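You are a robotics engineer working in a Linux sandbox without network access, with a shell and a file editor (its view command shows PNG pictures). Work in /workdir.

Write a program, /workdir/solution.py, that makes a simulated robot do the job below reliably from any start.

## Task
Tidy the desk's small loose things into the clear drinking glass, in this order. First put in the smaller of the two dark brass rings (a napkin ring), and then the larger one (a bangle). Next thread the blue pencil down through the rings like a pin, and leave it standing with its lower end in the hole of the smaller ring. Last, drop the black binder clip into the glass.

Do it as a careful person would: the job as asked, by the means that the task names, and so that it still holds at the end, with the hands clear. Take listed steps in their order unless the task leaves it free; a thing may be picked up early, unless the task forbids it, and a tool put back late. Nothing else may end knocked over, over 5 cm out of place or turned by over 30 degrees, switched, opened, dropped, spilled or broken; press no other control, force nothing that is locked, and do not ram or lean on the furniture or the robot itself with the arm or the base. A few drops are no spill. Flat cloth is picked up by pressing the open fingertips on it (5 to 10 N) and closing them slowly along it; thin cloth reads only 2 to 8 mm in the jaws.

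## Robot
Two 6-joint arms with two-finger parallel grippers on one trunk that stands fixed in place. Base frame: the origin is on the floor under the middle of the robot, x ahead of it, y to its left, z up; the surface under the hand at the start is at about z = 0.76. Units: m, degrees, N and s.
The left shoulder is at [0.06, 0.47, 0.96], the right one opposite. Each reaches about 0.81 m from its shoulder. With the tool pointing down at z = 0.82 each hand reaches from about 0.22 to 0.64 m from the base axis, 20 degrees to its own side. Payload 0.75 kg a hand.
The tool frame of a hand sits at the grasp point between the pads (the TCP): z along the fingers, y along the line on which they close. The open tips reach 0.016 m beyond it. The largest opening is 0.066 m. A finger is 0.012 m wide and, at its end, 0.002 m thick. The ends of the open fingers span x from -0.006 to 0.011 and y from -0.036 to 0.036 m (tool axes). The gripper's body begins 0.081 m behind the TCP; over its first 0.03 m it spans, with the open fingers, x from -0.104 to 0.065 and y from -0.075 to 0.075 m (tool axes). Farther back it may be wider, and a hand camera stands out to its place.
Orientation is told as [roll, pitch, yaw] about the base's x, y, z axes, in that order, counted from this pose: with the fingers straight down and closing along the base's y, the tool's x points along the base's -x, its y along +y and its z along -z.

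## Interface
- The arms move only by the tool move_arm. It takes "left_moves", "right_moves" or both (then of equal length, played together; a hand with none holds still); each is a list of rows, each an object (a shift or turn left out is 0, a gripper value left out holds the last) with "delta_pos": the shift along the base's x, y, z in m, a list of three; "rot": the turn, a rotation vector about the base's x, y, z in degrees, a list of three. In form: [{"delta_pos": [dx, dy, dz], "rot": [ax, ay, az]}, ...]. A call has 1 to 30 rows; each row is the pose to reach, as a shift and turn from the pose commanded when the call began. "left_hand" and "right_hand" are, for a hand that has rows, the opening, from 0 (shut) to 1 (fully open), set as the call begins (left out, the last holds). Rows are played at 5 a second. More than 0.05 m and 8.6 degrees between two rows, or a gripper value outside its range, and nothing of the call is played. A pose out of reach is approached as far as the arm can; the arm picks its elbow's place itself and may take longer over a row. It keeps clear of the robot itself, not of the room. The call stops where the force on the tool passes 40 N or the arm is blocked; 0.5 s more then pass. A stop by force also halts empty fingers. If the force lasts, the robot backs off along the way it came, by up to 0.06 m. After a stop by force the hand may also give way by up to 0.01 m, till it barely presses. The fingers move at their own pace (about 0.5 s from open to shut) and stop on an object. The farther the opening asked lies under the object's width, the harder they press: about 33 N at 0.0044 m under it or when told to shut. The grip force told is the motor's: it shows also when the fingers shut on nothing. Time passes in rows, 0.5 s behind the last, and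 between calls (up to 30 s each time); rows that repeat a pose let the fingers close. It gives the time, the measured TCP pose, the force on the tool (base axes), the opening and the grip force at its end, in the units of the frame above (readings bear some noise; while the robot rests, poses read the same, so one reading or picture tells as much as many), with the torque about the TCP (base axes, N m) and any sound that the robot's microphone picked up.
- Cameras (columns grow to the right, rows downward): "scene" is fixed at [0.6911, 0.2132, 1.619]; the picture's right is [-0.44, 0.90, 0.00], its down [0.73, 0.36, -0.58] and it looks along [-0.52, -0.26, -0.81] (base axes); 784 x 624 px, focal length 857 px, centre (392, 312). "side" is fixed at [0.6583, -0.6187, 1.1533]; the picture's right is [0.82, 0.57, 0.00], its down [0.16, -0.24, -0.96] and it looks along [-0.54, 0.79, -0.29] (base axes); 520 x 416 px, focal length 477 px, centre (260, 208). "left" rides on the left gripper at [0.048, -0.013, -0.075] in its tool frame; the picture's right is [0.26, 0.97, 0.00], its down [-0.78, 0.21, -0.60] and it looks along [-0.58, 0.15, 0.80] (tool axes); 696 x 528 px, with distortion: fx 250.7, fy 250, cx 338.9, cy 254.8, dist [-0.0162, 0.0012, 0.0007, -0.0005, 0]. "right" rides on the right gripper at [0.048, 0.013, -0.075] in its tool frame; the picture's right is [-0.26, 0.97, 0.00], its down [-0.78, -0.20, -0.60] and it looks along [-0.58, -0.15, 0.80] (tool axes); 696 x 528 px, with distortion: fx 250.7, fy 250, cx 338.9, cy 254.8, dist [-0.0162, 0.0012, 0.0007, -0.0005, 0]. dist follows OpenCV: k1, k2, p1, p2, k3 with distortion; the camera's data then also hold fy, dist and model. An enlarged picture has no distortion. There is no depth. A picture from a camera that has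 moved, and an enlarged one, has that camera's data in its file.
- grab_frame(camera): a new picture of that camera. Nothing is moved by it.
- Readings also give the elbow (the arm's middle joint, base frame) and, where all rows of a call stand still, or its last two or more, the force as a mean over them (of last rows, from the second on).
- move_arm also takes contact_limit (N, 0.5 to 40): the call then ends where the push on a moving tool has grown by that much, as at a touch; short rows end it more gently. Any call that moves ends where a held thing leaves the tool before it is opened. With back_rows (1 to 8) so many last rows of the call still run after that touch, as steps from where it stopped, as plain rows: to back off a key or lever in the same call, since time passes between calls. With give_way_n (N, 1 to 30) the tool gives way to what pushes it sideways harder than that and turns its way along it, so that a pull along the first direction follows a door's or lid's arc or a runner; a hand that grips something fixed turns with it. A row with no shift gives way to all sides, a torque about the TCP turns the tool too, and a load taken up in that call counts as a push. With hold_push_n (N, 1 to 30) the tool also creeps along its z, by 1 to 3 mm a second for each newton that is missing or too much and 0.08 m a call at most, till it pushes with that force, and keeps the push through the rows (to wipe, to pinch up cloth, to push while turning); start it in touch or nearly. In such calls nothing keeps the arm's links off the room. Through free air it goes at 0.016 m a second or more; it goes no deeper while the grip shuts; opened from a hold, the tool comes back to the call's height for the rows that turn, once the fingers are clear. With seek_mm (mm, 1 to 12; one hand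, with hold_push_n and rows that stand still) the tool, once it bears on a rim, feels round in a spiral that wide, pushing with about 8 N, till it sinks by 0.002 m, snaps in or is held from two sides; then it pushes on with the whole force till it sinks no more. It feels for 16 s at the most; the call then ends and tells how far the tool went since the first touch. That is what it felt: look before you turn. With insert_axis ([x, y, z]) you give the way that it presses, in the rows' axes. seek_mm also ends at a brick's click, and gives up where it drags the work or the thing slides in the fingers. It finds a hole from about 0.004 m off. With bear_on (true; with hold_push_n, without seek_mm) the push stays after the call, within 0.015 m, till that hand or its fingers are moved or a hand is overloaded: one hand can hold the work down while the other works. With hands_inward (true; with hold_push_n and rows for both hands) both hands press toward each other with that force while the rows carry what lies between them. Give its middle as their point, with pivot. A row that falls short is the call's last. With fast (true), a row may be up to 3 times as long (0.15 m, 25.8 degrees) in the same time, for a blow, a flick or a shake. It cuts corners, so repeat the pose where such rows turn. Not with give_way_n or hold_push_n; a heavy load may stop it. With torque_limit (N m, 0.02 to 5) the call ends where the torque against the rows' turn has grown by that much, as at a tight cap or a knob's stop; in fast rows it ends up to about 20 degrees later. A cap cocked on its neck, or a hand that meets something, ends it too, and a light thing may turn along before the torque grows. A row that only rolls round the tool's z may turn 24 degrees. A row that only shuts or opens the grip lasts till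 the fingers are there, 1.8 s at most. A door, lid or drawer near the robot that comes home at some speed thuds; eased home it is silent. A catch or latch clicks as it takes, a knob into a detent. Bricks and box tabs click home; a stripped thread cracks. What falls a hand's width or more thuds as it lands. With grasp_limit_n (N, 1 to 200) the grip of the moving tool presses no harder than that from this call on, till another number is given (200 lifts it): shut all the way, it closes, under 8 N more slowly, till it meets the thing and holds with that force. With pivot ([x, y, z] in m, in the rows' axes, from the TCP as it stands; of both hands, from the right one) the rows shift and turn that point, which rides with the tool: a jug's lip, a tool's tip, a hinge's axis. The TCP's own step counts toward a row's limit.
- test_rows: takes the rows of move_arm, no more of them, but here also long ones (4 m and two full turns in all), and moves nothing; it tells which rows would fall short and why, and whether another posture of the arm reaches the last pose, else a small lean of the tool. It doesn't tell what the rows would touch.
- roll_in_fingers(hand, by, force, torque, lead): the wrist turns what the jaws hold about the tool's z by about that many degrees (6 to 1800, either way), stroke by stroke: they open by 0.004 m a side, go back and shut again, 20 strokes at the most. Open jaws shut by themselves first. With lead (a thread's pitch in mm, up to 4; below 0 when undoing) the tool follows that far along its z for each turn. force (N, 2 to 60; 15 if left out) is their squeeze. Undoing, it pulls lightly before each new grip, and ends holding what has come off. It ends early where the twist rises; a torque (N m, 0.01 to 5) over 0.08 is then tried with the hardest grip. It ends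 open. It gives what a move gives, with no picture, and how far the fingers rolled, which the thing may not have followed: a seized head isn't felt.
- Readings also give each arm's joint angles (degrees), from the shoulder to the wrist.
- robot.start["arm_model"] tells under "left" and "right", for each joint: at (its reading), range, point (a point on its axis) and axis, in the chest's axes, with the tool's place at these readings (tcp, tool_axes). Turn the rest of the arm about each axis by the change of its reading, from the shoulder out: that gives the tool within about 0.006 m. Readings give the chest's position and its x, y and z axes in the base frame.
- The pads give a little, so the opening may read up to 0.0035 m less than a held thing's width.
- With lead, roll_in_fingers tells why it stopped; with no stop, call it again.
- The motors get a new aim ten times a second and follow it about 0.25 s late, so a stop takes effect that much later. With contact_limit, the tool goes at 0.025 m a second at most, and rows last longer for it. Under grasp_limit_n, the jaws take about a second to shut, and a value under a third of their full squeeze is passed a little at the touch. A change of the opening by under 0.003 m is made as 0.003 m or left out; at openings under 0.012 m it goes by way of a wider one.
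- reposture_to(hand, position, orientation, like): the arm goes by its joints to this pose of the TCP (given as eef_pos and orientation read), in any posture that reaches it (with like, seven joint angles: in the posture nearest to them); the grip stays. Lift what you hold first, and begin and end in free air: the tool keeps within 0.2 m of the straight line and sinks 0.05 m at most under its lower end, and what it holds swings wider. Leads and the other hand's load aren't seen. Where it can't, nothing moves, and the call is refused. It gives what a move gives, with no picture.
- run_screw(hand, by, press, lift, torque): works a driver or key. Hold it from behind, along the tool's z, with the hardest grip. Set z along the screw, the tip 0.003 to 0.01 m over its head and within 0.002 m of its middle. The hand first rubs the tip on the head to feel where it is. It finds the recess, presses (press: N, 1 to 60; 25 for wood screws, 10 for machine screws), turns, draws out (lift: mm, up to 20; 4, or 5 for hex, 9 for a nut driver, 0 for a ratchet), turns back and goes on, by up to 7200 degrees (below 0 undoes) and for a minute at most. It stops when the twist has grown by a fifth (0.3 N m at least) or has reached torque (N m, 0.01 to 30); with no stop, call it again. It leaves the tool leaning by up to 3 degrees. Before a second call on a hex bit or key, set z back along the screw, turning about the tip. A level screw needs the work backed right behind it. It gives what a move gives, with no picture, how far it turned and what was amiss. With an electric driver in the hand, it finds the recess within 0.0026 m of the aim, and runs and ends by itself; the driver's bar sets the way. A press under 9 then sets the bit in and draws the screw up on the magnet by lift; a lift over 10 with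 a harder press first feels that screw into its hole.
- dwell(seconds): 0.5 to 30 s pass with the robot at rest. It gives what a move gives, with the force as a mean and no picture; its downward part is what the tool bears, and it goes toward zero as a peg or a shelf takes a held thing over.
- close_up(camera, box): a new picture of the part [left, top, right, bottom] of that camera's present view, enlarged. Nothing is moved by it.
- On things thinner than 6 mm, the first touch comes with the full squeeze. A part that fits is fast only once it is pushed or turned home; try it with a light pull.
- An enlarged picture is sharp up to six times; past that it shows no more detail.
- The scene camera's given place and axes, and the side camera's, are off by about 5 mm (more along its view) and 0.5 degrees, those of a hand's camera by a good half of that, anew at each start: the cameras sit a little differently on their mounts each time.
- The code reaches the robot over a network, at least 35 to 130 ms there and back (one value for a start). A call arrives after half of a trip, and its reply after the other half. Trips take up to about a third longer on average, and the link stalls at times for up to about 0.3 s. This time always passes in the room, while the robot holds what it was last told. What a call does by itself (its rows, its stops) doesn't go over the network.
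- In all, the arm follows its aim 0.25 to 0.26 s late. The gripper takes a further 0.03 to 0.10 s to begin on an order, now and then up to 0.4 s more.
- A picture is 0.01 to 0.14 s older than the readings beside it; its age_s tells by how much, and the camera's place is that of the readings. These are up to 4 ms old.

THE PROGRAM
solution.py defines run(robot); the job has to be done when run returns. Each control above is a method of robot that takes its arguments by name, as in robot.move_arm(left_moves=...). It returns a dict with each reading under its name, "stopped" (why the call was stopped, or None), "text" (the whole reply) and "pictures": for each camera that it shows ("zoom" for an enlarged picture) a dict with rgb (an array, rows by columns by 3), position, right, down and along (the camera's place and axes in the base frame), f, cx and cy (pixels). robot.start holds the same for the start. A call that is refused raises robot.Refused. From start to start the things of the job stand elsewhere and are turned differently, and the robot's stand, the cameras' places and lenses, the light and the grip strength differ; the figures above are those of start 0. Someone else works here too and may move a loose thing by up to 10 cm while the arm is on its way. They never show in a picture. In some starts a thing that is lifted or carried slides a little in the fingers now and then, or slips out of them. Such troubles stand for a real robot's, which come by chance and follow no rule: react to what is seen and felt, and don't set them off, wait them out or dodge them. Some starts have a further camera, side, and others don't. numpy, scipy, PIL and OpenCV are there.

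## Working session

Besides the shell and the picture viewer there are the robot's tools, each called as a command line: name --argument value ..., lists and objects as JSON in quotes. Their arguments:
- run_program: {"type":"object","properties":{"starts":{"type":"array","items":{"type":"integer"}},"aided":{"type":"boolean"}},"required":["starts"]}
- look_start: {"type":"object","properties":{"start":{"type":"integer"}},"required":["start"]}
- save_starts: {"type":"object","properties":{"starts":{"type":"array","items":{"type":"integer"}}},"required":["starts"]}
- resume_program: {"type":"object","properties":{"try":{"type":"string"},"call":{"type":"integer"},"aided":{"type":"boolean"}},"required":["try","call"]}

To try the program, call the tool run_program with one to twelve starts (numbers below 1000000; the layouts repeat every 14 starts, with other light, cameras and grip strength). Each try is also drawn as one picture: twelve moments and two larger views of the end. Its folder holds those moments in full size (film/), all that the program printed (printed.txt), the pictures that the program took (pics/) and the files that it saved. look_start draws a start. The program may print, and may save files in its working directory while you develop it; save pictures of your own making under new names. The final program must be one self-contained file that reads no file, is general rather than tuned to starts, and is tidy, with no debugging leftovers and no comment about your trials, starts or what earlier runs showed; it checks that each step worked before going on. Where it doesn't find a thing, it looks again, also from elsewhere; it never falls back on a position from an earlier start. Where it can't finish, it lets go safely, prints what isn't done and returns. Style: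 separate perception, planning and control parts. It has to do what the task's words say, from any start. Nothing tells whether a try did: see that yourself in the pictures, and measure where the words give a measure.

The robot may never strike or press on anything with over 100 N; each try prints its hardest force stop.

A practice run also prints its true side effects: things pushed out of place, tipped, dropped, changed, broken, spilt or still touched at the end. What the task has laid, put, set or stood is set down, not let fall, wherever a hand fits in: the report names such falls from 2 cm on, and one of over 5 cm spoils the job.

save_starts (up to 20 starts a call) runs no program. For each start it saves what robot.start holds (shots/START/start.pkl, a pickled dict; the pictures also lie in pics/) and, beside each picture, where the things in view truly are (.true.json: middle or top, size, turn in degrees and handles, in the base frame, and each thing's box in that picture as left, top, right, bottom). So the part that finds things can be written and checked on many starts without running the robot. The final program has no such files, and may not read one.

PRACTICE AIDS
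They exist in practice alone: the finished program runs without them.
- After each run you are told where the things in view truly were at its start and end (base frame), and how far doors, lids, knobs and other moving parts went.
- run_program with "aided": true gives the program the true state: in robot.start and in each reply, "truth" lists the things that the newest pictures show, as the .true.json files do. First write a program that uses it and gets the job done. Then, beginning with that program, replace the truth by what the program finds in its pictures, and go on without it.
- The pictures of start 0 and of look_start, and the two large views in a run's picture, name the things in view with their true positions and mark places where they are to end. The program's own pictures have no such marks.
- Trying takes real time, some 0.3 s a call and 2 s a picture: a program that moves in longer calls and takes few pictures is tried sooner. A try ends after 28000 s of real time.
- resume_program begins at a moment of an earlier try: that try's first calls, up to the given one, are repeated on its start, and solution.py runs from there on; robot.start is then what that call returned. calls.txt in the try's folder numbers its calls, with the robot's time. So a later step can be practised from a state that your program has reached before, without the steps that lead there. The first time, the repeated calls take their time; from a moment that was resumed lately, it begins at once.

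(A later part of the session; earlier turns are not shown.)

View /workdir/v/a.png

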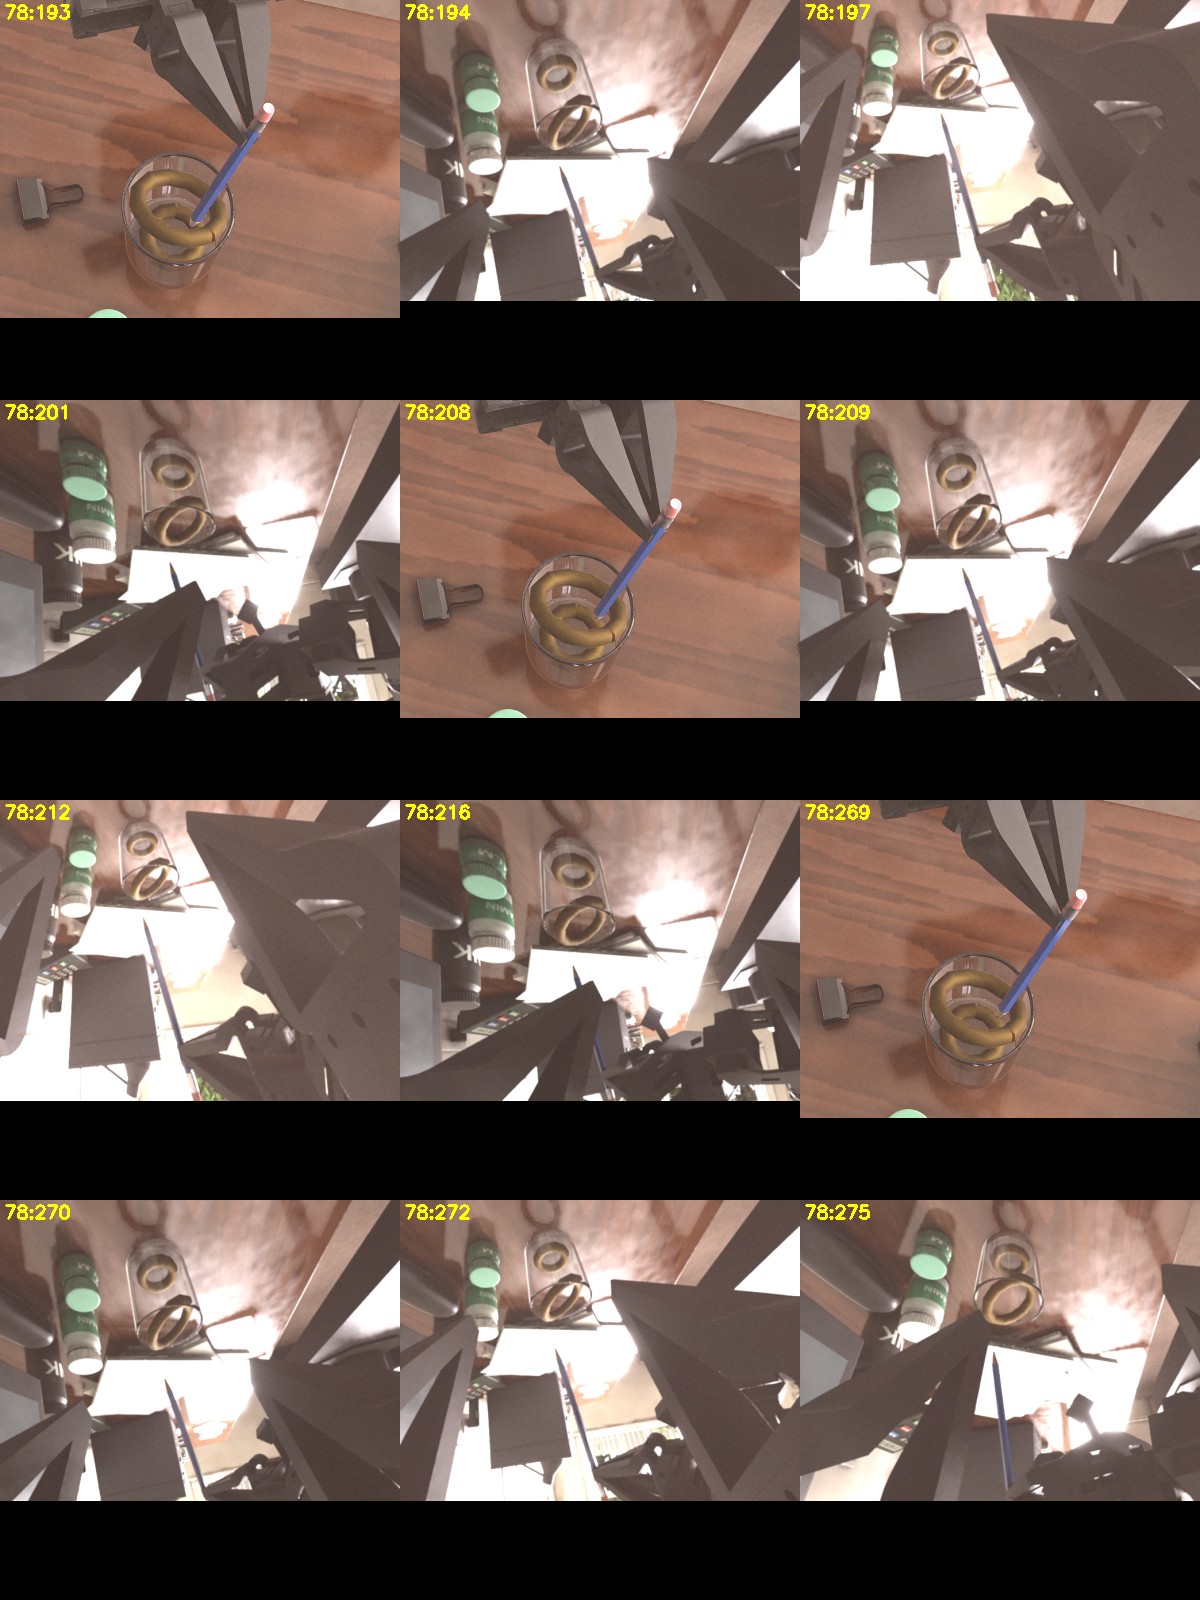

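```bash
cd /workdir && ls -t dev | head -40 | tr '\n' ' '; echo; cat src/10_camera.py | head -330
```

```text
t39.py drops.pkl t38.py probe_drop.py zs.py t37.py mock.py t36.py tail.py t35.py t34.py t33.py t32.py cliplib.py clips.pkl t31.py t30.py heldlib.py held.pkl t29.py t28.py t27.py t26.py t25.py t24.py ev.sh force_mend.py t23.py t22.py __pycache__ mocks.sh t21.py t20.py t19.py dist.py t18.py t17.py t16.py t15.py td.py 


# ======================================================================================
# Perception: pictures
# ======================================================================================


def lookup(image, xy, outside=0.0):
    """The image's values at any array of (column, row) places."""
    flat = np.asarray(xy, np.float32).reshape(-1, 2)
    rows = np.resize(flat, (len(flat) // 4096 + 1, 4096, 2))
    values = cv2.remap(image, rows, None, cv2.INTER_LINEAR, borderValue=(outside,) * 4)
    return values.reshape(-1, *image.shape[2:])[:len(flat)].reshape(xy.shape[:-1] + image.shape[2:])


def blur(image, sigma):
    return cv2.GaussianBlur(image, (0, 0), sigma)


def grid(*axes):
    """All combinations of the values of some axes, one to a row."""
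    return np.stack(np.meshgrid(*axes, indexing="ij"), axis=-1).reshape(-1, len(axes))


def best_row(score, rows):
    """The row of parameters that scores highest, and its score."""
    scores = np.concatenate([score(batch) for batch in np.array_split(rows, len(rows) // 4000 + 1)])
    return rows[np.argmax(scores)], float(scores.max())


def climb(score, starts, steps, reaches):
    """Maximise a score from the best of some rows of parameters, on grids that get finer."""
    best, value = best_row(score, starts)
    for level, reach in enumerate(reaches):
        offsets = grid(*[np.arange(-n, n + 1) for n in np.broadcast_to(reach, best.shape)])
        best, value = best_row(score, best + offsets * steps / 2.5 ** level)
    return best, value


def white_balance(rgb):
    """Gains that make the picture's least red parts, which are the robot and paper, grey."""
    pixels = rgb[::4, ::4].reshape(-1, 3).astype(float)
    logs = np.log(pixels[(pixels.min(axis=1) > 20) & (pixels.max(axis=1) < 250)])
    order = np.argsort(logs[:, 0] - logs[:, 2])
    grey = np.median((logs - logs.mean(axis=1, keepdims=True))[order[len(order) // 20:len(order) // 3]], axis=0)
    return np.exp(-grey).astype(np.float32)


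class View:
    """A picture, the camera that took it, and which of its pixels show the room."""

    def __init__(self, picture, gains):
        self.rgb = picture["rgb"] * gains
        self.position = np.array(picture["position"], float)
        self.axes = np.column_stack([picture["right"], picture["down"], picture["along"]])
        self.focal = np.array([picture["f"], picture.get("fy", picture["f"])])
        self.middle = np.array([picture["cx"], picture["cy"]])
        self.lens = picture.get("dist", np.zeros(4))[:4]
        self.clear = np.ones(self.rgb.shape[:2], np.float32)

    def moved(self, shift=0.0, spin=np.eye(3), pivot=0.0):
        """The same picture, held to be taken from a corrected place."""
        other = copy.copy(self)
        other.position = pivot + spin @ (self.position - pivot) + shift
        other.axes = spin @ self.axes
        other.clear = self.clear.copy()
        return other

    def project(self, points):
        local = (points - self.position) @ self.axes
        depth = np.maximum(local[..., 2], 0.3 * np.linalg.norm(local, axis=-1))
        x, y = local[..., 0] / depth, local[..., 1] / depth
        k1, k2, p1, p2 = self.lens
        r2 = x * x + y * y
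        swell = 1 + k1 * r2 + k2 * r2 * r2
        return self.middle + self.focal * np.stack([x * swell + 2 * p1 * x * y + p2 * (r2 + 2 * x * x),
                                                    y * swell + 2 * p2 * x * y + p1 * (r2 + 2 * y * y)], axis=-1)

    def shows(self, points):
        return lookup(self.clear, self.project(points)) > 0.99

    def hide(self, points):
        """Mark what lies behind the convex hull of some points as not seen."""
        cv2.fillConvexPoly(self.clear, cv2.convexHull(self.project(points).astype(np.int32)), 0)

    def grain(self, point):
        """The size of a pixel at a point."""
        return norm(point - self.position) / self.focal[0]


class Patch:
    """A view laid out on a plane at a fixed scale, with the colour measures that tell the things from wood."""

    def __init__(self, view, centre, half, step, axes=np.eye(3)):
        self.view, self.centre, self.step, self.axes = view, np.asarray(centre, float), step, axes
        self.middle = np.round(np.broadcast_to(half, 2) / step).astype(int)
        cells = np.stack(np.meshgrid(*[np.arange(2 * n + 1) for n in self.middle]), axis=-1)
        pixels = view.project(self.point(cells))
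        self.seen = (lookup(view.clear, pixels) > 0.99).astype(np.float32)
        red, green, blue = np.moveaxis(np.log(lookup(view.rgb, pixels) + 4), -1, 0)
        self.light = (red + green + blue) / 3
        self.redness = red - blue
        self.brass = (green - blue) - 0.55 * (red - green)

    def point(self, cells):
        """The points of the plane at (column, row) places."""
        return self.centre + (self.step * (np.asarray(cells) - self.middle)) @ self.axes[:, :2].T

    def cell(self, points):
        """The (column, row) places at which the camera sees any points."""
        eye = (self.view.position - self.centre) @ self.axes
        rays = (points - self.view.position) @ self.axes
        return (eye[:2] - rays[..., :2] * eye[2] / rays[..., 2:]) / self.step + self.middle

    def at(self, image, points):
        return lookup(image, self.cell(points))

    def blur(self, image, sigma):
        return blur(image * self.seen, sigma / self.step) / (blur(self.seen, sigma / self.step) + 1e-4)

    def peaks(self, image, apart, count):
        """The points at which an image is highest, best first."""
        size = int(apart / self.step) | 1
        rows, columns = np.nonzero((image >= cv2.dilate(image, np.ones((size, size)))) & (image > 0.02))
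        best = np.argsort(-image[rows, columns])[:count]
        return self.point(np.column_stack([columns[best], rows[best]]))


def hide_fingers(view, pos, axes, gap):
    """Mark the parts of a hand's picture that its own gripper fills."""
    for side in (-1, 1):
        for back in ([-0.0015, 0.03], [0.03, 0.047], [0.047, 0.085]):
            edges = [finger_edge(np.array(back), gap + wider, x, side, outer) + [0.001 * x, 0, 0]
                     for x in (-1, 0, 1) for outer, wider in ((True, 0.002), (False, -0.003))]
            view.hide(pos + np.vstack(edges) @ axes.T)
    view.hide(pos + grid([-0.06], np.linspace(-0.15, 0.15, 7), [-0.047, -0.09]) @ axes.T)


def hide_thing(view, thing):
    """Mark the parts of a picture that a thing fills."""
    centres, radius = thing.spine()
    for centre in centres:
        view.hide(centre + (radius + 0.003) * circle(1.0, 10) @ view.axes.T)


def finger_outline(gap):
    """Points on the fingertips' outline as a hand's camera sees it, and points just beyond each of them."""
    points, beyond = [], []
    for side in (-1, 1):
        near = finger_edge(np.array([0.0, 0.025]), gap, 1, side)
        far = finger_edge(np.array([0.0, 0.03]), gap, -1, side, outer=False)
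        for first, last in (near, far, (finger_edge(0.0, gap, 1, side, outer=False), far[0])):
            run = np.linspace(first, last, 12)[1:-1]
            points.append(run)
            beyond.append(run + 0.01 * (last - first))
    return np.vstack(points), np.vstack(beyond)


def fit_mount(shots):
    """Where a hand's camera sits beside its given place, in tool axes, from the fingertips in its pictures."""
    edges = 0
    for shot in shots:
        logs = np.log(blur(shot.view.rgb, 1.0) + 4)
        dx, dy = cv2.Sobel(logs, -1, 1, 0), cv2.Sobel(logs, -1, 0, 1)
        tensor = np.stack([(dx * dx).sum(-1), 2 * (dx * dy).sum(-1), (dy * dy).sum(-1)], axis=-1)
        edges = edges + tensor / (tensor[..., :1] + tensor[..., 2:] + 0.02) ** 0.8
    view, axes = shots[-1].view, shots[-1].axes
    points, beyond = (shots[-1].pos + p @ axes.T for p in finger_outline(shots[-1].gap))
    along = unit(view.project(beyond) - view.project(points))
    across = np.stack([along[:, 1] ** 2, -along[:, 0] * along[:, 1], along[:, 0] ** 2], axis=-1)

    def score(shifts):
        pixels = view.project(points - (shifts @ axes.T)[:, None])
        return (lookup(edges, pixels) * across).sum(-1).mean(-1)

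    return climb(score, np.zeros((1, 3)), [0.001, 0.001, 0.001], (11, 2, 2))[0]
```

```bash
cd /workdir && cat src/20_things.py
```

```text
# ======================================================================================
# Perception: the things
# ======================================================================================


def soft(x, scale):
    """Squash values into -1 to 1, so that no one spot decides a match."""
    return x / np.sqrt(x * x + scale * scale)


def share(values, seen, least=0.5):
    """The mean of the values that were seen; it shrinks where less than a share of them was."""
    return (values * seen).sum(-1) / np.maximum(seen.sum(-1), least * seen.shape[-1])


def across(patch, points, tangents, offsets):
    """Places in a patch at some distances to the side of a curve in space, as the camera sees it."""
    sideways = unit(np.cross(tangents, points - patch.view.position))
    cells = patch.cell(points)
    per_metre = (patch.cell(points + 0.002 * sideways) - cells) / 0.002
    return cells + np.reshape(offsets, (-1,) + (1,) * cells.ndim) * per_metre


def hoop(centres, frames, radius, count):
    """Points and tangents of circles."""
    spokes = circle(1.0, count)
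    flipped = np.swapaxes(frames, -1, -2)
    return centres[:, None] + radius * spokes @ flipped, np.cross(UP, spokes) @ flipped


def line_strength(patch, images, cells):
    """How much the middle of three rows of places stands out as a thin line, light or dark, and greyer."""
    light, redness = (lookup(image, cells) for image in images)
    bright = np.minimum(light[1] - light[0], light[1] - light[2])
    dark = np.minimum(light[0] - light[1], light[2] - light[1])
    grey = np.minimum(redness[0], redness[2]) - redness[1]
    strength = np.maximum(np.maximum(bright, dark), 0) + np.maximum(grey, 0)
    return strength / (strength + 0.08), lookup(patch.seen, cells).min(axis=0) > 0.99


def sight_frame(view, point):
    """Axes whose third runs along the line of sight to a point."""
    ray = unit(point - view.position)
    first = unit(np.cross(view.axes[:, 1], ray))
    return np.column_stack([first, np.cross(ray, first), ray])


def ring_match(patch, brass, kind, least, centres, frames):
    """How well brass rings at these places and in these planes fit a patch, up to 1."""
    cells = across(patch, *hoop(centres, frames, RADIUS[kind], 36), [-0.0078, -0.0035, 0.0035, 0.0078])
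    values, seen = lookup(brass, cells), lookup(patch.seen, cells) > 0.99
    steps = soft(np.concatenate([values[1] - values[0], values[2] - values[3]], axis=-1), 0.15)
    return share(steps, np.concatenate([seen[0] & seen[1], seen[2] & seen[3]], axis=-1), least)


def rim_match(patch, images, least, centres, frames):
    """How well the glass's rim at these places and in these planes fits a patch, up to 1."""
    width = max(0.0028, 2.2 * patch.view.grain(patch.centre))
    cells = across(patch, *hoop(centres, frames, RADIUS[GLASS], 72), [-width, 0, width])
    return share(*line_strength(patch, images, cells), least)


def round_match(patch, kind, least):
    """The function that tells how well a ring or the rim, given by centres and frames, fits a patch."""
    if kind == GLASS:
        return partial(rim_match, patch, [patch.blur(image, 0.0006) for image in (patch.light, patch.redness)], least)
    return partial(ring_match, patch, patch.blur(patch.brass, 0.001), kind, least)


def fit_round(view, kind, guess, least):
    """Refine a level ring or the glass's rim; its size in the picture tells how far off it is."""
    patch = Patch(view, guess, RADIUS[kind] + 0.03, np.clip(0.8 * view.grain(guess), 0.0004, 0.001))
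    match = round_match(patch, kind, least)
    sight = sight_frame(view, guess)
    deep = 0.025 * norm(guess - view.position)

    def score(rows):
        return match(guess + rows @ sight.T, np.eye(3)) - 0.002 * (rows[:, 2] / deep) ** 2

    best, value = climb(score, np.zeros((1, 3)), [0.0012, 0.0012, deep], ((3, 3, 4), 2, 2))
    return Thing(kind, guess + sight @ best, UP, value)


def kernel_grid(patch, half):
    steps = np.arange(-int(half / patch.step), int(half / patch.step) + 1) * patch.step
    return np.meshgrid(steps, steps)


def ring_spots(patch, kind):
    """How much each place of a patch looks like the middle of a brass ring."""
    x, y = kernel_grid(patch, RADIUS[kind] + 0.016)
    off = np.hypot(x, y) - RADIUS[kind]
    brass = soft(patch.blur(patch.brass, 0.0012) - np.median(patch.brass[patch.seen > 0]) - 0.08, 0.1) / 2
    means = []
    for zone in (abs(off) < 0.004, (off < -0.008) & (off > -0.016), (off > 0.008) & (off < 0.014)):
        kernel = (zone / zone.sum()).astype(np.float32)
        cover = cv2.filter2D(patch.seen, -1, kernel, borderType=cv2.BORDER_CONSTANT)
        means.append(cv2.filter2D(brass * patch.seen, -1, kernel) / np.maximum(cover, 0.4))
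    return means[0] - np.maximum(means[1], means[2])


def rim_spots(patch):
    """How much the edges round each place of a patch run along a circle as wide as the glass's rim."""
    tensor = 0
    for image in (patch.light, patch.redness):
        image = patch.blur(image, 0.001)
        xx, xy, yy = (cv2.Sobel(image, -1, *order) * (0.001 / patch.step) ** 2 for order in ((2, 0), (1, 1), (0, 2)))
        tensor = tensor + np.stack([xx * xx - yy * yy, 2 * xy * (xx + yy), xx * xx + yy * yy + 2 * xy * xy], axis=-1)
    tensor = tensor * cv2.erode(patch.seen, np.ones((7, 7)))[..., None]
    x, y = kernel_grid(patch, RADIUS[GLASS] + 0.006)
    band = np.exp(-0.5 * ((np.hypot(x, y) - RADIUS[GLASS]) / 0.0016) ** 2)
    twice = 2 * np.arctan2(y, x)
    return sum(cv2.filter2D(tensor[..., i] / (tensor[..., 2] + 0.003), -1, band * wave(twice) / band.sum(),
                            borderType=cv2.BORDER_CONSTANT) for i, wave in enumerate((np.cos, np.sin)))


def on_wood(patch, image):
    """The usual value of an image on the wood, which is the reddest part of a patch."""
    seen = patch.seen > 0
    return np.median(image[seen & (patch.redness >= np.percentile(patch.redness[seen], 60))])


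def greyness(patch):
    """How much each place of a patch is without colour."""
    redness, brass = (patch.blur(image, 0.001) for image in (patch.redness, patch.brass))
    colour = np.hypot(redness / max(0.5 * on_wood(patch, redness), 0.12), brass / 0.15)
    return patch.seen / (1 + colour ** 4)


def blackness(patch):
    """How much each place of a patch is without colour and no lighter than the wood."""
    light = patch.blur(patch.light, 0.001)
    return greyness(patch) * (0.5 - 0.5 * soft(light - on_wood(patch, light) - 0.25, 0.08))


def clip_spots(patch):
    """How much each place of a patch looks like a small black thing."""
    black = blackness(patch)
    return (patch.blur(black, 0.006) - patch.blur(black, 0.02)) * patch.seen


CLIP_BODY = np.array([[x, y, z] for y in (-0.016, 0.016)
                      for x, z in ((-0.0105, -0.006), (0.011, -0.006), (-0.006, 0.0095), (0.011, -0.002))])
CLIP_WIRE = np.array([[0.017, -0.005], [0.036, -0.0057], [0.040, -0.003],
                      [0.040, 0.003], [0.036, 0.0057], [0.017, 0.005]])


def clip_outline(ray):
    """Points and tangents round the clip's body as seen along a ray, and along its handles; all in its own axes."""
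    flat = CLIP_BODY[:, :2] - CLIP_BODY[:, 2:] * ray[:2] / ray[2]
    hull = cv2.convexHull(flat.astype(np.float32))[:, 0]
    curves = []
    for corners, count, height in ((np.vstack([hull, hull[:1]]), 40, 0.0), (CLIP_WIRE, 24, -0.002)):
        run = np.r_[0, np.cumsum(np.linalg.norm(np.diff(corners, axis=0), axis=1))]
        marks = np.linspace(0, run[-1], count + 1)
        path = np.column_stack([np.interp(marks, run, corners[:, 0]), np.interp(marks, run, corners[:, 1]),
                                np.full(count + 1, height)])
        curves += [(path[1:] + path[:-1]) / 2, unit(np.diff(path, axis=0))]
    return curves


def fit_clip(view, guess):
    """Fit the outline of the clip's body and the wire of its handles about a place on the desk."""
    patch = Patch(view, guess, 0.065, np.clip(0.8 * view.grain(guess), 0.0004, 0.001))
    fine = [patch.blur(image, 0.0005) for image in (patch.light, patch.redness)]
    light, redness = (patch.blur(image, 0.0009) for image in (patch.light, patch.redness))
    black = blackness(patch)
    width = max(0.002, 2 * view.grain(guess))

    def score(rows):
        scores = np.zeros(len(rows))
        for yaw in np.unique(rows[:, 2]):
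            chosen, frame = rows[:, 2] == yaw, axis_turn(2, yaw)
            centres = (guess + rows[chosen] * [1, 1, 0])[:, None]
            body, body_way, wire, wire_way = (c @ frame.T for c in clip_outline((guess - view.position) @ frame))
            cells = across(patch, centres + body, body_way, [0.0018, -0.0018, 0.004, -0.005])
            bright, red, dark = (lookup(image, cells) for image in (light, redness, black))
            seen = lookup(patch.seen, cells).min(axis=0) > 0.99
            edge = share(soft(red[1] - red[0] + 0.5 * np.clip(bright[1] - bright[0], -0.1, 0.15), 0.1), seen, 0.8)
            solid = share(dark[2] - dark[3], seen, 0.8)
            line = share(*line_strength(patch, fine, across(patch, centres + wire, wire_way, [-width, 0, width])), 0.7)
            scores[chosen] = np.cbrt(np.maximum(edge, 0) * np.maximum(solid, 0) * line)
        return scores

    rough = grid(np.arange(-4, 5) * 0.0017, np.arange(-4, 5) * 0.0017, np.arange(0, 360, 7.5))
    best, value = climb(score, rough, [0.0008, 0.0008, 3.0], (2, 2))
    return Thing(CLIP, guess + best * [1, 1, 0], heading(best[2]), value)


def blueness(patch):
    """How much bluer than grey, and than what lies round it, each place of a patch is."""
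    redness = patch.blur(patch.redness, 0.001)
    size = int(0.016 / patch.step) | 1
    around = cv2.morphologyEx(redness, cv2.MORPH_CLOSE, np.ones((size, size)))
    return (np.minimum(around, 0) - redness) * patch.seen


def blue_line(patch, blue, slants):
    """The straight line through the most blue of a patch, at one of some slants to its columns: a point and a way."""
    rows, columns = np.nonzero(blue > max(0.12, 0.35 * blue.max()))
    if len(rows) * patch.step ** 2 < 0.00008:
        return None
    cells = np.column_stack([columns, rows]).astype(float)
    normals = heading(slants)[:, :2]
    offsets = np.round(cells[::len(cells) // 1500 + 1] @ normals.T * patch.step / 0.002).astype(int)
    votes = np.stack([np.bincount(column - offsets.min(), minlength=np.ptp(offsets) + 1) for column in offsets.T])
    votes = ndimage.uniform_filter1d(votes.astype(float), 3, axis=1)
    angle, offset = np.unravel_index(np.argmax(votes), votes.shape)
    normal = normals[angle]
    middle = normal * (offset + offsets.min()) * 0.002 / patch.step
    for _ in range(3):
        near = cells[abs((cells - middle) @ normal) * patch.step < 0.006]
        middle = near.mean(axis=0)
        way, normal = np.linalg.svd(near - middle, full_matrices=False)[2]
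    return patch.point(middle), patch.axes[:, :2] @ way


def pencil_match(patch, blue, tips, way):
    """How well pencils with these tips fit: a wooden point, the blue shaft, and nothing blue beyond."""
    first, last = PENCIL_BLUE
    total = 0
    zones = ((first - 0.009, first - 0.001, 0.5), (first + 0.001, first + 0.009, 1), (first + 0.01, last - 0.01, 2),
             (last - 0.009, last - 0.001, 1), (last + 0.001, last + 0.012, 0.5))
    for index, (near, far, weight) in enumerate(zones):
        points = tips[:, None] - np.linspace(near, far, 40 if index == 2 else 8)[:, None] * way
        match = soft(patch.at(blue, points) - 0.1, 0.15) * (1 if 0 < index < 4 else -2)
        if index in (0, 4):
            wood = soft(patch.at(patch.brass + 0.5 * patch.redness, points) - 0.2, 0.15)
            match = match + wood * (1 if index == 0 else -1)
        total = total + weight * (match * (patch.at(patch.seen, points) > 0.99)).mean(axis=-1)
    return total / 6


def fit_pencil(patch, pointing=None):
    """The pencil that lies in the plane of a patch; if it is known to point roughly along its columns, that way."""
    blue = blueness(patch)
    line = blue_line(patch, blue, np.arange(180.0) if pointing is None else np.arange(-45.0, 46))
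    if line is None:
        return []
    middle, way = line
    found = []
    for way in (way, -way) if pointing is None else [way if way @ pointing > 0 else -way]:
        tips = middle + np.arange(0, PENCIL_LENGTH, 0.0005)[:, None] * way
        scores = pencil_match(patch, blue, tips, way)
        found.append(Thing(PENCIL, tips[np.argmax(scores)], way, float(scores.max())))
    return [max(found, key=lambda thing: thing.score)]


def find_things(view, kind, centre, half, least=0.75):
    """What in a view may be a thing of some kind, at rest on the desk within a box; best first."""
    centre = at_height(centre, REST_Z[kind])
    patch = Patch(view, centre, np.add(half, 0.1 if kind == PENCIL else 0.045), 0.001)
    if patch.seen.sum() < 1000:
        return []
    if kind == PENCIL:
        return fit_pencil(patch)
    spots = rim_spots(patch) if kind == GLASS else clip_spots(patch) if kind == CLIP else ring_spots(patch, kind)
    guesses = [p for p in patch.peaks(spots, 0.03, 40) if np.all(abs(p - centre)[:2] < half)][:6 if kind == CLIP else 3]
    found = [fit_clip(view, guess) if kind == CLIP else fit_round(view, kind, guess, least) for guess in guesses]
    return sorted(found, key=lambda thing: -thing.score)


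def facing_patch(view, point, half):
    """A patch that stands square to the line of sight."""
    return Patch(view, point, half, np.clip(0.8 * view.grain(point), 0.0005, 0.001), sight_frame(view, point))


def fit_ring(views, guess, shifts, tilts, least=0.6):
    """Fit a ring that needn't lie level to some views, starting from the best of some shifts and tilts."""
    matches = [round_match(facing_patch(view, guess.point, 0.075), guess.kind, least) for view in views]
    frame = guess.frame()

    def score(rows):
        return np.mean([match(guess.point + rows[:, :3], frame @ tipped(rows[:, 3:])) for match in matches], axis=0)

    rough = grid(*shifts, tilts, tilts)
    best, value = climb(score, rough, [0.002, 0.002, 0.002, 5, 5], (2, 2))
    way = (frame @ tipped(best[None, 3:]))[0, :, 2]
    return Thing(guess.kind, guess.point + best[:3], way * np.copysign(1, way[2]), value)


def align(view, glass, rings, reach):
    """Move a view so that it shows the glass and the rings in it where they are held to be; gives it and the match."""
    patch = facing_patch(view, glass.point - 0.03 * UP, 0.085 + reach)
    parts = [(thing, round_match(patch, thing.kind, 0.6)) for thing in (glass, *rings)]
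    deep = 0.025 * min(norm(glass.point - view.position), 0.3)

    def score(rows):
        centres, spins = glass.point + rows[:, :3] @ patch.axes.T, tipped(rows[:, 3:])
        matches = [match(centres + spins @ (part.point - glass.point), spins @ part.frame()) for part, match in parts]
        return np.mean(matches, axis=0) - 0.003 * (rows[:, 2] / deep) ** 2 - 0.002 * (rows[:, 3:] ** 2).sum(axis=1)

    sideways = np.arange(-reach, reach, 0.002)
    rough = grid(sideways, sideways, deep * np.array([-3, 0, 3]), [0], [0])
    best, value = climb(score, rough, [0.0015, 0.0015, deep, 2, 2], (2, 2, 1))
    shift = patch.axes @ best[:3]
    return view.moved(-shift, tipped(best[None, 3:])[0].T, glass.point + shift), value


def fit_upright_pencil(views, guess, doubt):
    """Fit a pencil that points down to its lines in some views; the score counts the views that agree."""
    middle = guess.point - 0.08 * guess.way
    planes = []
    for view in views:
        facing = unit(np.cross(guess.way, middle - view.position))
        axes = np.column_stack([facing, guess.way, np.cross(facing, guess.way)])
        for seen in fit_pencil(Patch(view, middle, (0.03 + 4 * doubt, 0.13), 0.0008, axes), guess.way):
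            planes.append((view, seen, unit(np.cross(seen.point - view.position, seen.way))))
    frame = guess.frame()

    def pencil(x):
        return replace(guess, point=guess.point + x[:3], way=unit(frame @ [x[3], x[4], 1]))

    def errors(x):
        trial = pencil(x)
        ends = trial.point - np.array([[0.03], [0.12]]) * trial.way
        rows = []
        for view, seen, normal in planes:
            lengthwise = np.cross(normal, unit(seen.point - view.position)) @ (trial.point - view.position)
            rows.append(np.r_[(ends - view.position) @ normal / 0.001, lengthwise / 0.004 * (seen.score > 0.55)])
        return np.reshape(rows, (-1, 3))

    fit = least_squares(lambda x: np.r_[errors(x).ravel(), x / ([doubt] * 3 + [8 * doubt] * 2)], np.zeros(5),
                        x_scale=0.01, loss="soft_l1")
    return replace(pencil(fit.x), score=float((abs(errors(fit.x)[:, :2]) < 2.5).all(axis=1).sum()))


def fit_standing_pencil(views, floor):
    """Fit a pencil that stands on the glass's floor and leans through its mouth; a view along it does no harm.

    The score is the share of its blue shaft that the views show, taken together.
    """
    first, last = PENCIL_BLUE
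    marks = np.linspace(first, PENCIL_LENGTH, 36)
    signs, worst = np.where(marks < last, 1.0, -1.5), np.where(marks < RIM_Z - FLOOR_Z, -0.1, -1.0)
    mouth = floor + (RIM_Z - FLOOR_Z) * UP
    patches = [facing_patch(view, mouth, 0.16) for view in views]
    blues = [patch.blur(soft(blueness(patch) - 0.1, 0.15), 0.0015) for patch in patches]

    def pencil(rows):
        tips = floor + rows[..., :3]
        return tips, unit(tips - mouth - rows[..., [3, 4, 4]] * LEVEL)

    def score(rows):
        tips, ways = pencil(rows)
        total = -(rows[:, 2] / 0.03) ** 2
        for patch, blue in zip(patches, blues):
            cells = patch.cell(tips[:, None] - marks[:, None] * ways[:, None])
            lengths = np.linalg.norm(np.gradient(cells, axis=1), axis=-1) * patch.step
            total = total + (np.maximum(lookup(blue, cells), worst) * signs * lengths).sum(axis=1) / (last - first)
        return total

    steps = np.arange(-7, 8) * 0.0045
    rough = grid(steps, steps, [0], steps, steps)
    rough = rough[np.maximum(np.hypot(*rough[:, :2].T), np.hypot(*rough[:, 3:].T)) < 0.034]
    best, value = climb(score, rough, [0.002, 0.002, 0.003, 0.002, 0.002], (2, 2))
    return Thing(PENCIL, *pencil(best), value)


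def dark_lumps(patch):
    """How much each place of a patch is blacker than what lies round it, and than the glass's own sheen."""
    red = patch.blur(patch.light + patch.redness / 2, 0.001)
    dark = blackness(patch) * (0.5 + 0.5 * soft(on_wood(patch, red) - red - 0.15, 0.06))
    return np.maximum(patch.blur(dark, 0.005) - patch.blur(dark, 0.02), 0)


def new_lumps(patch, earlier):
    """How much each place of a patch has turned grey since an earlier view, but for where the pencil was."""
    old = Patch(earlier, patch.centre, patch.middle * patch.step, patch.step, patch.axes)
    steps = [patch.blur(step, 0.0015)
             for step in (patch.light - old.light, patch.redness - old.redness, patch.brass - old.brass)]
    change = sum((step - np.median(step)) ** 2 for step in steps)
    return patch.blur(greyness(patch) * (blueness(old) < 0.1) * change / (change + 0.15 ** 2), 0.006)


def fit_dropped_clip(views, earlier, floor):
    """Where the clip lies over the glass's floor; it may gleam, so its being new counts for more than its colour.

    The earlier view is one without the clip, by a camera that stands fixed.
    """
    sideways = np.arange(-0.027, 0.028, 0.003)
    places = grid(sideways, sideways, np.arange(0.012, 0.1, 0.003))
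    places = floor + places[np.hypot(places[:, 0], places[:, 1]) < 0.025]
    scores = []
    for view in views:
        patch = facing_patch(view, floor + 0.05 * UP, 0.08)
        same_camera = norm(view.position - earlier.position) < 0.25
        scores.append(patch.at(new_lumps(patch, earlier) if same_camera else 0.15 + dark_lumps(patch), places))
    scores = np.prod(scores, axis=0) ** (1 / len(views))
    return Thing(CLIP, places[np.argmax(scores)], UP, float(scores.max()))
```

```bash
cd /workdir && cat src/25_room.py; cat dev/t37.py | head -60; cat dev/tail.py | head -70
```

```text
# ======================================================================================
# Perception: the cameras together, and the room
# ======================================================================================

WORK_CENTRE, WORK_HALF = np.array([0.44, 0.03, DESK_Z]), (0.25, 0.36)
SURE = {RING: 0.5, BANGLE: 0.5, GLASS: 0.42, PENCIL: 0.45, CLIP: 0.47}
IN_GLASS = {RING: 0.38, BANGLE: 0.33, PENCIL: 0.3, CLIP: 0.17}


@dataclass
class Shot:
    """A picture as the robot gives it; for a hand's camera, with that hand's readings."""
    camera: str
    view: View
    pos: np.ndarray
    axes: np.ndarray = None
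    gap: float = None


def agreed(sightings):
    """Of the sightings of one kind of thing, those about the place that most of them name."""
    def about(thing):
        return [(shot, other) for shot, other in sightings if norm((other.point - thing.point)[:2]) < 0.05]

    groups = [about(thing) for _, thing in sightings]
    return max(groups, key=lambda group: sum(thing.score ** 3 for _, thing in group), default=[])


def register(sightings, hands):
    """The turn and shift of each camera, and the places of the things, that bring all sightings into agreement."""
    cameras = sorted({shot.camera for shot, _ in sightings})
    kinds = sorted({thing.kind for _, thing in sightings})
    doubts = np.array([[3.5] * 3 + [0.004] * 3 if camera in hands else [0.5] * 3 + [0.007] * 3 for camera in cameras])
    rough = np.array([np.mean([t.point[:2] for _, t in sightings if t.kind == kind], axis=0) for kind in kinds])

    def unpack(x):
        errors = x[:doubts.size].reshape(doubts.shape) * doubts
        places = rough + 0.01 * x[doubts.size:].reshape(rough.shape)
        return ({camera: (turn(error[:3]), error[3:]) for camera, error in zip(cameras, errors)},
                {kind: np.append(place, REST_Z[kind]) for kind, place in zip(kinds, places)})

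    def misfit(x):
        errors, places = unpack(x)
        rows = [x[:doubts.size]]
        for shot, thing in sightings:
            spin, shift = errors[shot.camera]
            miss = (places[thing.kind] - shift - shot.pos) @ spin + shot.pos - thing.point
            ray = thing.point - shot.view.position
            along = miss @ unit(ray)
            sideways = 0.002 if thing.kind in RADIUS else 0.004
            rows.append(np.r_[(miss - along * unit(ray)) / sideways,
                              along / (0.002 + 0.02 * norm(ray)) * (thing.kind in RADIUS)])
        return np.concatenate(rows)

    return unpack(least_squares(misfit, np.zeros(doubts.size + rough.size), loss="soft_l1").x)


class Eyes:
    """Takes pictures, and knows how far each camera lies off its given place."""

    def __init__(self, rig):
        self.rig = rig
        pictures = {camera: rig.reading["pictures"][camera] for camera in ("scene", *rig.arms)}
        self.gains = {camera: white_balance(picture["rgb"]) for camera, picture in pictures.items()}
        self.mounts = {side: np.zeros(3) for side in rig.arms}
        self.errors = {camera: (np.eye(3), np.zeros(3)) for camera in pictures}
        self.first = [self.wrap(camera, picture) for camera, picture in pictures.items()]

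    def wrap(self, camera, picture):
        view = View(picture, self.gains[camera])
        arm = self.rig.arms.get(camera)
        return Shot(camera, view, *arm.told_pose, arm.gap) if arm else Shot(camera, view, view.position)

    def shoot(self, camera):
        return self.wrap(camera, self.rig.robot.grab_frame(camera=camera)["pictures"][camera])

    def mounted(self, shot):
        """A shot with a hand's camera put where it truly sits on the hand."""
        if shot.camera not in self.mounts:
            return shot
        view = shot.view.moved(shot.axes @ self.mounts[shot.camera])
        hide_fingers(view, shot.pos, shot.axes, shot.gap)
        return replace(shot, view=view)

    def corrected(self, shot):
        spin, shift = self.errors[shot.camera]
        return self.mounted(shot).view.moved(shift, spin, shot.pos)

    def sight(self, camera, gap=FULL_GAP, load=None):
        """What a camera takes in; for a hand's, in tool axes and past the fingers and their load."""
        shot = next(shot for shot in self.first if shot.camera == camera)
        if camera not in self.mounts:
            return self.corrected(shot)
        view = self.mounted(replace(shot, gap=gap)).view.moved(-shot.pos, shot.axes.T, shot.pos)
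        if load:
            hide_thing(view, load)
        return view

    def look(self, camera, points=None):
        """A new view; if some points are given, it is enlarged so as just to show them."""
        if points is None:
            return self.corrected(self.shoot(camera))
        arm, sight = self.rig.arms.get(camera), self.sight(camera)
        pixels = sight.project((points - arm.pos) @ arm.axes if arm else points)
        size = np.array(sight.clear.shape[::-1])
        box = np.r_[np.clip(pixels.min(axis=0), 0, size - 80), np.clip(pixels.max(axis=0), 80, size)]
        reply = self.rig.robot.close_up(camera=camera, box=box.astype(int).tolist())
        return self.corrected(self.wrap(camera, reply["pictures"]["zoom"]))

    def calibrate(self, shots):
        """Find the cameras' errors from pictures that were taken with the fingers open."""
        for side in self.mounts:
            self.mounts[side] = fit_mount([shot for shot in shots if shot.camera == side])
        shots = [self.mounted(shot) for shot in shots]
        sightings = []
        for kind in SURE:
            sightings += agreed([(shot, thing) for shot in shots
                                 for thing in find_things(shot.view, kind, WORK_CENTRE, WORK_HALF)[:1]
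                                 if thing.score > SURE[kind] + (0.1 if kind == PENCIL else 0.03)])
        if not sightings:
            return {}
        errors, places = register(sightings, self.mounts)
        self.errors.update(errors)
        for side, arm in self.rig.arms.items():
            arm.kin.skew, arm.kin.offset = self.errors[side]
        best = {thing.kind: (shot, thing) for shot, thing in sorted(sightings, key=lambda pair: pair[1].score)}
        return {kind: replace(thing, point=places[kind], way=UP if kind in RADIUS else
                              heading(azimuth_of(self.errors[shot.camera][0] @ thing.way)))
                for kind, (shot, thing) in best.items()}


def on_plane(view, point, z):
    """Where the line of sight through a point meets a level plane."""
    ray = point - view.position
    return view.position + ray * (z - view.position[2]) / ray[2]


def spot(view, kind, centre=WORK_CENTRE, half=WORK_HALF, least=0.75, way=None, demand=1.0):
    """The thing of some kind that a view shows at rest on the desk, or None.

    A weaker match will do for one that points the way it is known to.
    """
    for thing in find_things(view, kind, centre, half, least)[:1]:
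        familiar = kind not in RADIUS and way is not None and angle_between(thing.way, way) < 15
        if thing.score > SURE[kind] * (0.6 if familiar else demand):
            near = norm(thing.point - view.position) < 0.25
            return thing if near else replace(thing, point=on_plane(view, thing.point, REST_Z[kind]))
    return None


def from_corner(out, over):
    """The distance to a block, from how far out of its side and how far over its top a point is."""
    return np.where((out > 0) & (over > 0), np.hypot(out, over), np.maximum(out, over))


class Room:
    """The things, and the clutter that the hands have to keep clear of.

    The desk is trusted to reach no nearer to the robot than the nearest thing on it.
    """

    CELL = 0.008
    LOW, HIGH = np.array([0.19, -0.5, DESK_Z + 0.004]), np.array([0.8, 0.55, DESK_Z + 0.27])
    PAPER_TOP, CLUTTER_TOP, BACK = DESK_Z + 0.05, DESK_Z + 0.135, 0.65
    STAND_FRONT, STAND_TOP = 0.18, 0.832

    def __init__(self, views, things):
        self.things = things
        self.inside = set()
        self.lookalikes = [other for view in views for other in find_things(view, CLIP, WORK_CENTRE, WORK_HALF)
                           if CLIP in things and other.score > 0.37
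                           and min(thing.distance(other.point) for thing in things.values()) > 0.03]
        depths = np.concatenate([thing.spine()[0][:, 0] for thing in things.values()])
        self.front, self.back = depths.min(), depths.max() + 0.12
        ticks = [np.arange(low, high, self.CELL) for low, high in zip(self.LOW, self.HIGH)]
        cells = grid(*ticks).reshape(*map(len, ticks), 3)
        filled = (cells[..., 2] < self.CLUTTER_TOP) | (cells[..., 0] > self.BACK)
        pale, shown = 0, 0
        for view in views:
            wood, paper = self.surfaces(view)
            filled &= lookup(wood, view.project(cells)) < 0.5
            pale = pale + lookup(paper, view.project(cells[:, :, 2]))
            shown = shown + view.shows(cells[:, :, 2])
        paper = ndimage.binary_opening(pale > 0.4 * shown + 0.1, np.ones((8, 8)))
        filled &= ~(ndimage.binary_dilation(paper, iterations=5)[..., None] & (cells[..., 2] > self.PAPER_TOP))
        filled = np.logical_and.accumulate(filled, axis=2)
        filled &= ndimage.binary_opening(filled[..., 0], np.ones((2, 2)))[..., None]
        self.distance = self.CELL * (ndimage.distance_transform_edt(~filled) - ndimage.distance_transform_edt(filled))

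    def surfaces(self, view):
        """Which pixels of a view show bare wood or one of the things, and which show paper."""
        red, green, blue = np.moveaxis(np.log(blur(view.rgb, 1.0) + 4), -1, 0)
        redness, light = red - blue, (red + green + blue) / 3
        sample = (view.clear > 0) & (redness > 0.15)
        if sample.sum() < 500:
            return 0 * view.clear, 0 * view.clear
        wood = (red - green > max(0.3 * np.median((red - green)[sample]), 0.07)).astype(np.float32)
        paper = (light > np.median(light[sample]) + 0.5) * (1 - wood)
        for thing in self.things.values():
            centres, radius = thing.spine()
            if thing.kind == GLASS:
                centres = np.vstack([centres, centres - [0, 0, RIM_Z - DESK_Z]])
            balls = centres[:, None] + (radius + 0.006) * np.vstack([circle(1.0, 8), UP])
            cv2.fillConvexPoly(wood, cv2.convexHull(view.project(balls.reshape(-1, 3)).astype(np.int32)), 1)
        return cv2.erode(wood * view.clear, np.ones((3, 3))), paper * view.clear

    def mistakes(self, thing):
        """Whether a sighting is likely of some other small black thing, which was there beside the clip."""
        near = any(norm(thing.point - other.point) < 0.035 for other in self.lookalikes)
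        return thing.kind == CLIP and thing.score < 0.56 and near

    def from_clutter(self, points, skip=None):
        """The distance to where clutter may be and to the things on the desk; it is negative inside."""
        inside = np.clip(points, self.LOW, self.HIGH - self.CELL)
        index = np.round((inside - self.LOW) / self.CELL).astype(int)
        distance = self.distance[index[..., 0], index[..., 1], index[..., 2]] + np.linalg.norm(points - inside, axis=-1)
        loose = [thing for kind, thing in self.things.items() if kind not in self.inside | {GLASS, skip}]
        return np.min([distance - self.CELL, self.back - points[..., 0]] + [t.distance(points) for t in loose], axis=0)

    def from_glass(self, points, hollow=False, skip=None):
        """The distance to the glass with all that is in it; to its wall and each thing, if it is taken as hollow.

        What lies under the pencil counts as filled, since a hand could not rise from there.
        """
        out = np.linalg.norm((points - self.things[GLASS].point)[..., :2], axis=-1) - 0.038
        over = points[..., 2] - RIM_Z
        if hollow:
            distance = np.hypot(out - 0.055 * np.minimum(over, 0), np.maximum(over, 0)) - 0.002
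        else:
            distance = from_corner(out, over) - 0.002
        if BANGLE in self.inside - {skip}:
            distance = np.minimum(distance, self.things[BANGLE].distance(points))
        if PENCIL in self.inside - {skip}:
            tip, up = self.things[PENCIL].point, -self.things[PENCIL].way
            along = np.clip((points - tip) @ (up * LEVEL) / max(up @ (up * LEVEL), 1e-4), 0, PENCIL_LENGTH)
            raised = at_height(points, np.maximum(points[..., 2], tip[2] + along * up[2]))
            distance = np.minimum(distance, self.things[PENCIL].distance(raised))
        return distance

    def from_sweep(self, points):
        """The distance to all the space into which the pencil may lean, unless it is known to lie on the desk."""
        if PENCIL in self.things and PENCIL not in self.inside:
            return self.from_glass(points)
        out = np.linalg.norm((points - self.things[GLASS].point)[..., :2], axis=-1) - 0.07
        return from_corner(out, points[..., 2] - FLOOR_Z - PENCIL_LENGTH)

    def from_stand(self, points):
        return from_corner(points[..., 0] - self.STAND_FRONT, points[..., 2] - self.STAND_TOP)

    def relief(self):
        """The heights at which something that falls into the glass is stopped, for a narrow and a wide margin.

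        It is a map of 1 mm cells, with the glass's axis in the middle.
        """
        steps = np.arange(-60, 61) * 0.001
        places = grid(steps, steps).reshape(len(steps), len(steps), 2)
        layers = []
        for margin in (0.0005, 0.003):
            top = np.where(np.linalg.norm(places, axis=-1) > 0.035 - margin, RIM_Z + margin, FLOOR_Z + 2 * TUBE)
            for kind in self.inside - {RING}:
                centres, radius = self.things[kind].spine()
                centres = np.vstack([centres, centres[:1]]) if kind in RADIUS else centres
                for centre in np.linspace(centres[:-1], centres[1:], 5).reshape(-1, 3):
                    bulge = (radius + margin) ** 2 - ((places + (self.things[GLASS].point - centre)[:2]) ** 2).sum(-1)
                    top = np.where(bulge > 0, np.maximum(top, centre[2] + np.sqrt(np.abs(bulge))), top)
            layers.append(top)
        return np.stack(layers, axis=-1).astype(np.float32)

    def follow_glass(self, glass):
        """Take a new place of the glass, with all that is in it; gives how far that is from the old one."""
        shift = (glass.point - self.things[GLASS].point) * LEVEL
        for kind in self.inside | {GLASS}:
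            self.things[kind] = replace(self.things[kind], point=self.things[kind].point + shift)
        return norm(shift)
import glob,re,os,numpy as np
def vec(s): return np.array(s.replace('[','').replace(']','').split(),float)
rows=[]
for d in sorted(glob.glob('/workdir/runs/0[23]*')):
    if not os.path.exists(d+'/log.txt') or os.path.basename(d)<'029': continue
    L=open(d+'/log.txt').read().split('\n'); pick=None
    for i,l in enumerate(L):
        m=re.search(r' pick \[.*Pick\((\w+) G\((\w+) p(-?\d+)',l)
        if m: pick=m.groups()
        if ' feel [' in l and 'True' in l:
            nxt=[x for x in L[i+1:i+14]]
            g=next((k for k,x in enumerate(nxt) if ' grip [' in x),None)
            t=next((k for k,x in enumerate(nxt) if ' trim [' in x),None)
            if g is None or t is None or t>g: continue
            pos=lambda x: vec(re.search(r'\| (\[.*?\])',x)[1])
            lows=[vec(re.search(r'low (\[.*?\])',x)[1]) for x in L[i-8:i] if ' low ' in x]
            f,tr,gr=pos(l),pos(nxt[t]),pos(nxt[g]); gap=float(re.search(r'gap ([\d.]+)',nxt[g])[1])
            zmin=min(p[2] for p in lows)
            n=sum(' low ' in x for x in nxt[:t])
            sh=np.array([0.06,0.47 if pick[0]=='left' else -0.47])
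            rows.append((os.path.basename(d)[:3]+'_'+d[-2:],pick,np.linalg.norm(f[:2]-sh),1000*(f[2]-zmin),1000*(tr[2]-zmin),1000*(gr[2]-zmin),n,gap,'grip [0.0000' in nxt[g]))
R=[r for r in rows if r[8]]
print(len(R))
a=np.array([r[2:8] for r in R])
for lo,hi in((0,.35),(.35,.45),(.45,.55),(.55,.6),(.6,.8)):
    s=a[(a[:,0]>=lo)&(a[:,0]<hi)]
    print(lo,hi,len(s),'feel',np.percentile(s[:,1],[10,50,90]).round(1),'trim',np.percentile(s[:,2],[10,50,90]).round(1),'grip',np.percentile(s[:,3],[10,50,90]).round(1))
for r in sorted(R,key=lambda r:-r[5])[:22]: print(r[0],*r[1],'reach %.2f feel %.1f trim %.1f grip %.1f n %d gap %.4f'%r[2:8])


# ---- development only
import pickle, time, traceback
np.set_printoptions(precision=4, suppress=True, linewidth=200)
_log = open('log.txt', 'w'); _rec = []; _truth = {}; _job = [None]; _others = {}
_KIND = {'napkin ring': RING, 'brass bangle': BANGLE, 'tumbler': GLASS, 'pencil': PENCIL, 'binder clip': CLIP}
_print = print
def print(*a):
    _print(*a); _say('PRINT', *a)
def _yp(axes):
    yaw = azimuth_of(axes[:, 1]) - 90
    return f'yaw {yaw % 360:.0f} p {np.degrees(np.arctan2(axes[:, 2] @ heading(yaw), -axes[2, 2])):.0f}'
def _f(x):
    if isinstance(x, Thing): return f'<{x.kind[:6]} {x.point.round(4)} {x.way.round(2)} s{x.score:.2f}>'
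    if isinstance(x, Arm): return x.side
    if isinstance(x, Grip): return f'G({x.kind[:6]} p{x.pitch:.0f} r{x.round:.0f} b{x.back} l{x.roll:.0f})'
    if isinstance(x, Pick): return f'Pick({x.arm and x.arm.side} {_f(x.grip)} yaw {x.yaw:.0f} c{x.cost:.1f} relay {_f(x.relay)})'
    if isinstance(x, Pose): return f'Pose({_f(x.pos)} {_f(x.axes)} c{x.cost:.1f})'
    if isinstance(x, View): return 'view'
    if isinstance(x, np.ndarray): return _yp(x) if x.shape == (3, 3) else str(x.round(4)) if x.size < 7 else f'arr{x.shape}'
    if isinstance(x, (list, tuple)): return '[' + ' '.join(map(_f, x)) + ']'
    if isinstance(x, float): return f'{x:.4f}'
    return str(x)[:60]
def _say(*a):
    j = _job[0]
    _print(f'{j.rig.reading["clock"]:6.1f}' if j else '', *a, file=_log, flush=True)
def _wrap(owner, name, state=False, top=False):
    g = globals()
    fn = g[name] if owner is None else getattr(owner, name)
    def w(*a, **k):
        if top and _depth[0]: return fn(*a, **k)
        _depth[0] += owner is Planner
        try: r = fn(*a, **k)
        except Exception as e:
            _say(name, '!!', type(e).__name__, e, '' if isinstance(e, Trouble) else traceback.format_exc()[-900:]); raise
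        finally: _depth[0] -= owner is Planner
        arm = next((x.arm if isinstance(x, Pick) else x for x in a if isinstance(x, (Arm, Pick))), None)
        _say(name, _f([x for x in a[owner is not None:] if not isinstance(x, (View, list))]), '->', _f(r), f'| {arm.pos.round(4)} gap {arm.gap:.4f} F {np.round(arm.read("wrist_force"))}' if state and arm else '')
        return r
    if owner is None: g[name] = w
    else: setattr(owner, name, w)
_depth = [0]
for _n in ('pick', 'release', 'viewpoint', 'pushing', 'pencil_line', 'retrieval'): _wrap(Planner, _n, top=True)
for _n in ('travel', 'set_down', 'steer', 'draw_out', 'hover', 'push_down', 'thread', 'put_in', 'take'): _wrap(Hands, _n, state=True)
for _n in ('bring', 'inspect', 'do', 'pencil_strays'): _wrap(Job, _n)
for _n in ('trim', 'grip', 'feel'): _wrap(Arm, _n, state=True)
_drive = Arm.drive
def _newdrive(self, aims, gap=None):
    _drive(self, aims, gap)
    if self.pos[2] < 0.80 or ((self.gap < 0.008 or self.gap > 0.044) and self.pos[2] < 0.925): _say('   low', self.pos.round(4), 'F', np.round(self.read('wrist_force')), 'lag', (self.command - self.q).round(2), 'slack', self.slack.round(1))
Arm.drive = _newdrive
for _n in ('thing', 'glass', 'glance', 'glass_moved'): _wrap(Watch, _n)
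for _n in ('fit_ring', 'fit_upright_pencil', 'fit_standing_pencil', 'fit_dropped_clip'): _wrap(None, _n)
_align = align
def align(view, *a):
    v, m = _align(view, *a); g = a[0].point
    _say('align', f'{m:.2f}', 'shift', (1000 * (view.position + view.axes @ v.axes.T @ (g - v.position) - g)).round(1), 'tilt', turn_between(view.axes, v.axes).round(1), f'grain {1000 * v.grain(g):.2f}')
    _rec[-1] = _rec[-1][:5] + ((v.position, v.axes, m),)
    return v, m
_look = Eyes.look
def _keep(self, camera, points=None):
    v = _look(self, camera, points); _rec.append((camera, _job[0].rig.reading['clock'], v, dict(_truth), dict(_job[0].room.things) if _job[0].room else {}, None))
    _say('  pic', len(_rec) - 1, camera, 'call', _job[0].rig.robot.n); return v
Eyes.look = _keep
class _Robot:
    def __init__(s, r):
        s.r = r; s.start = dict(r.start); s.Refused = r.Refused; s.n = 0; s.odd = None
        if len(s.start.get('pictures') or {}) < 3: s.start['pictures'] = {c: r.grab_frame(camera=c)['pictures'][c] for c in ('scene', 'left', 'right')}
    def move_arm(s, **k):
```

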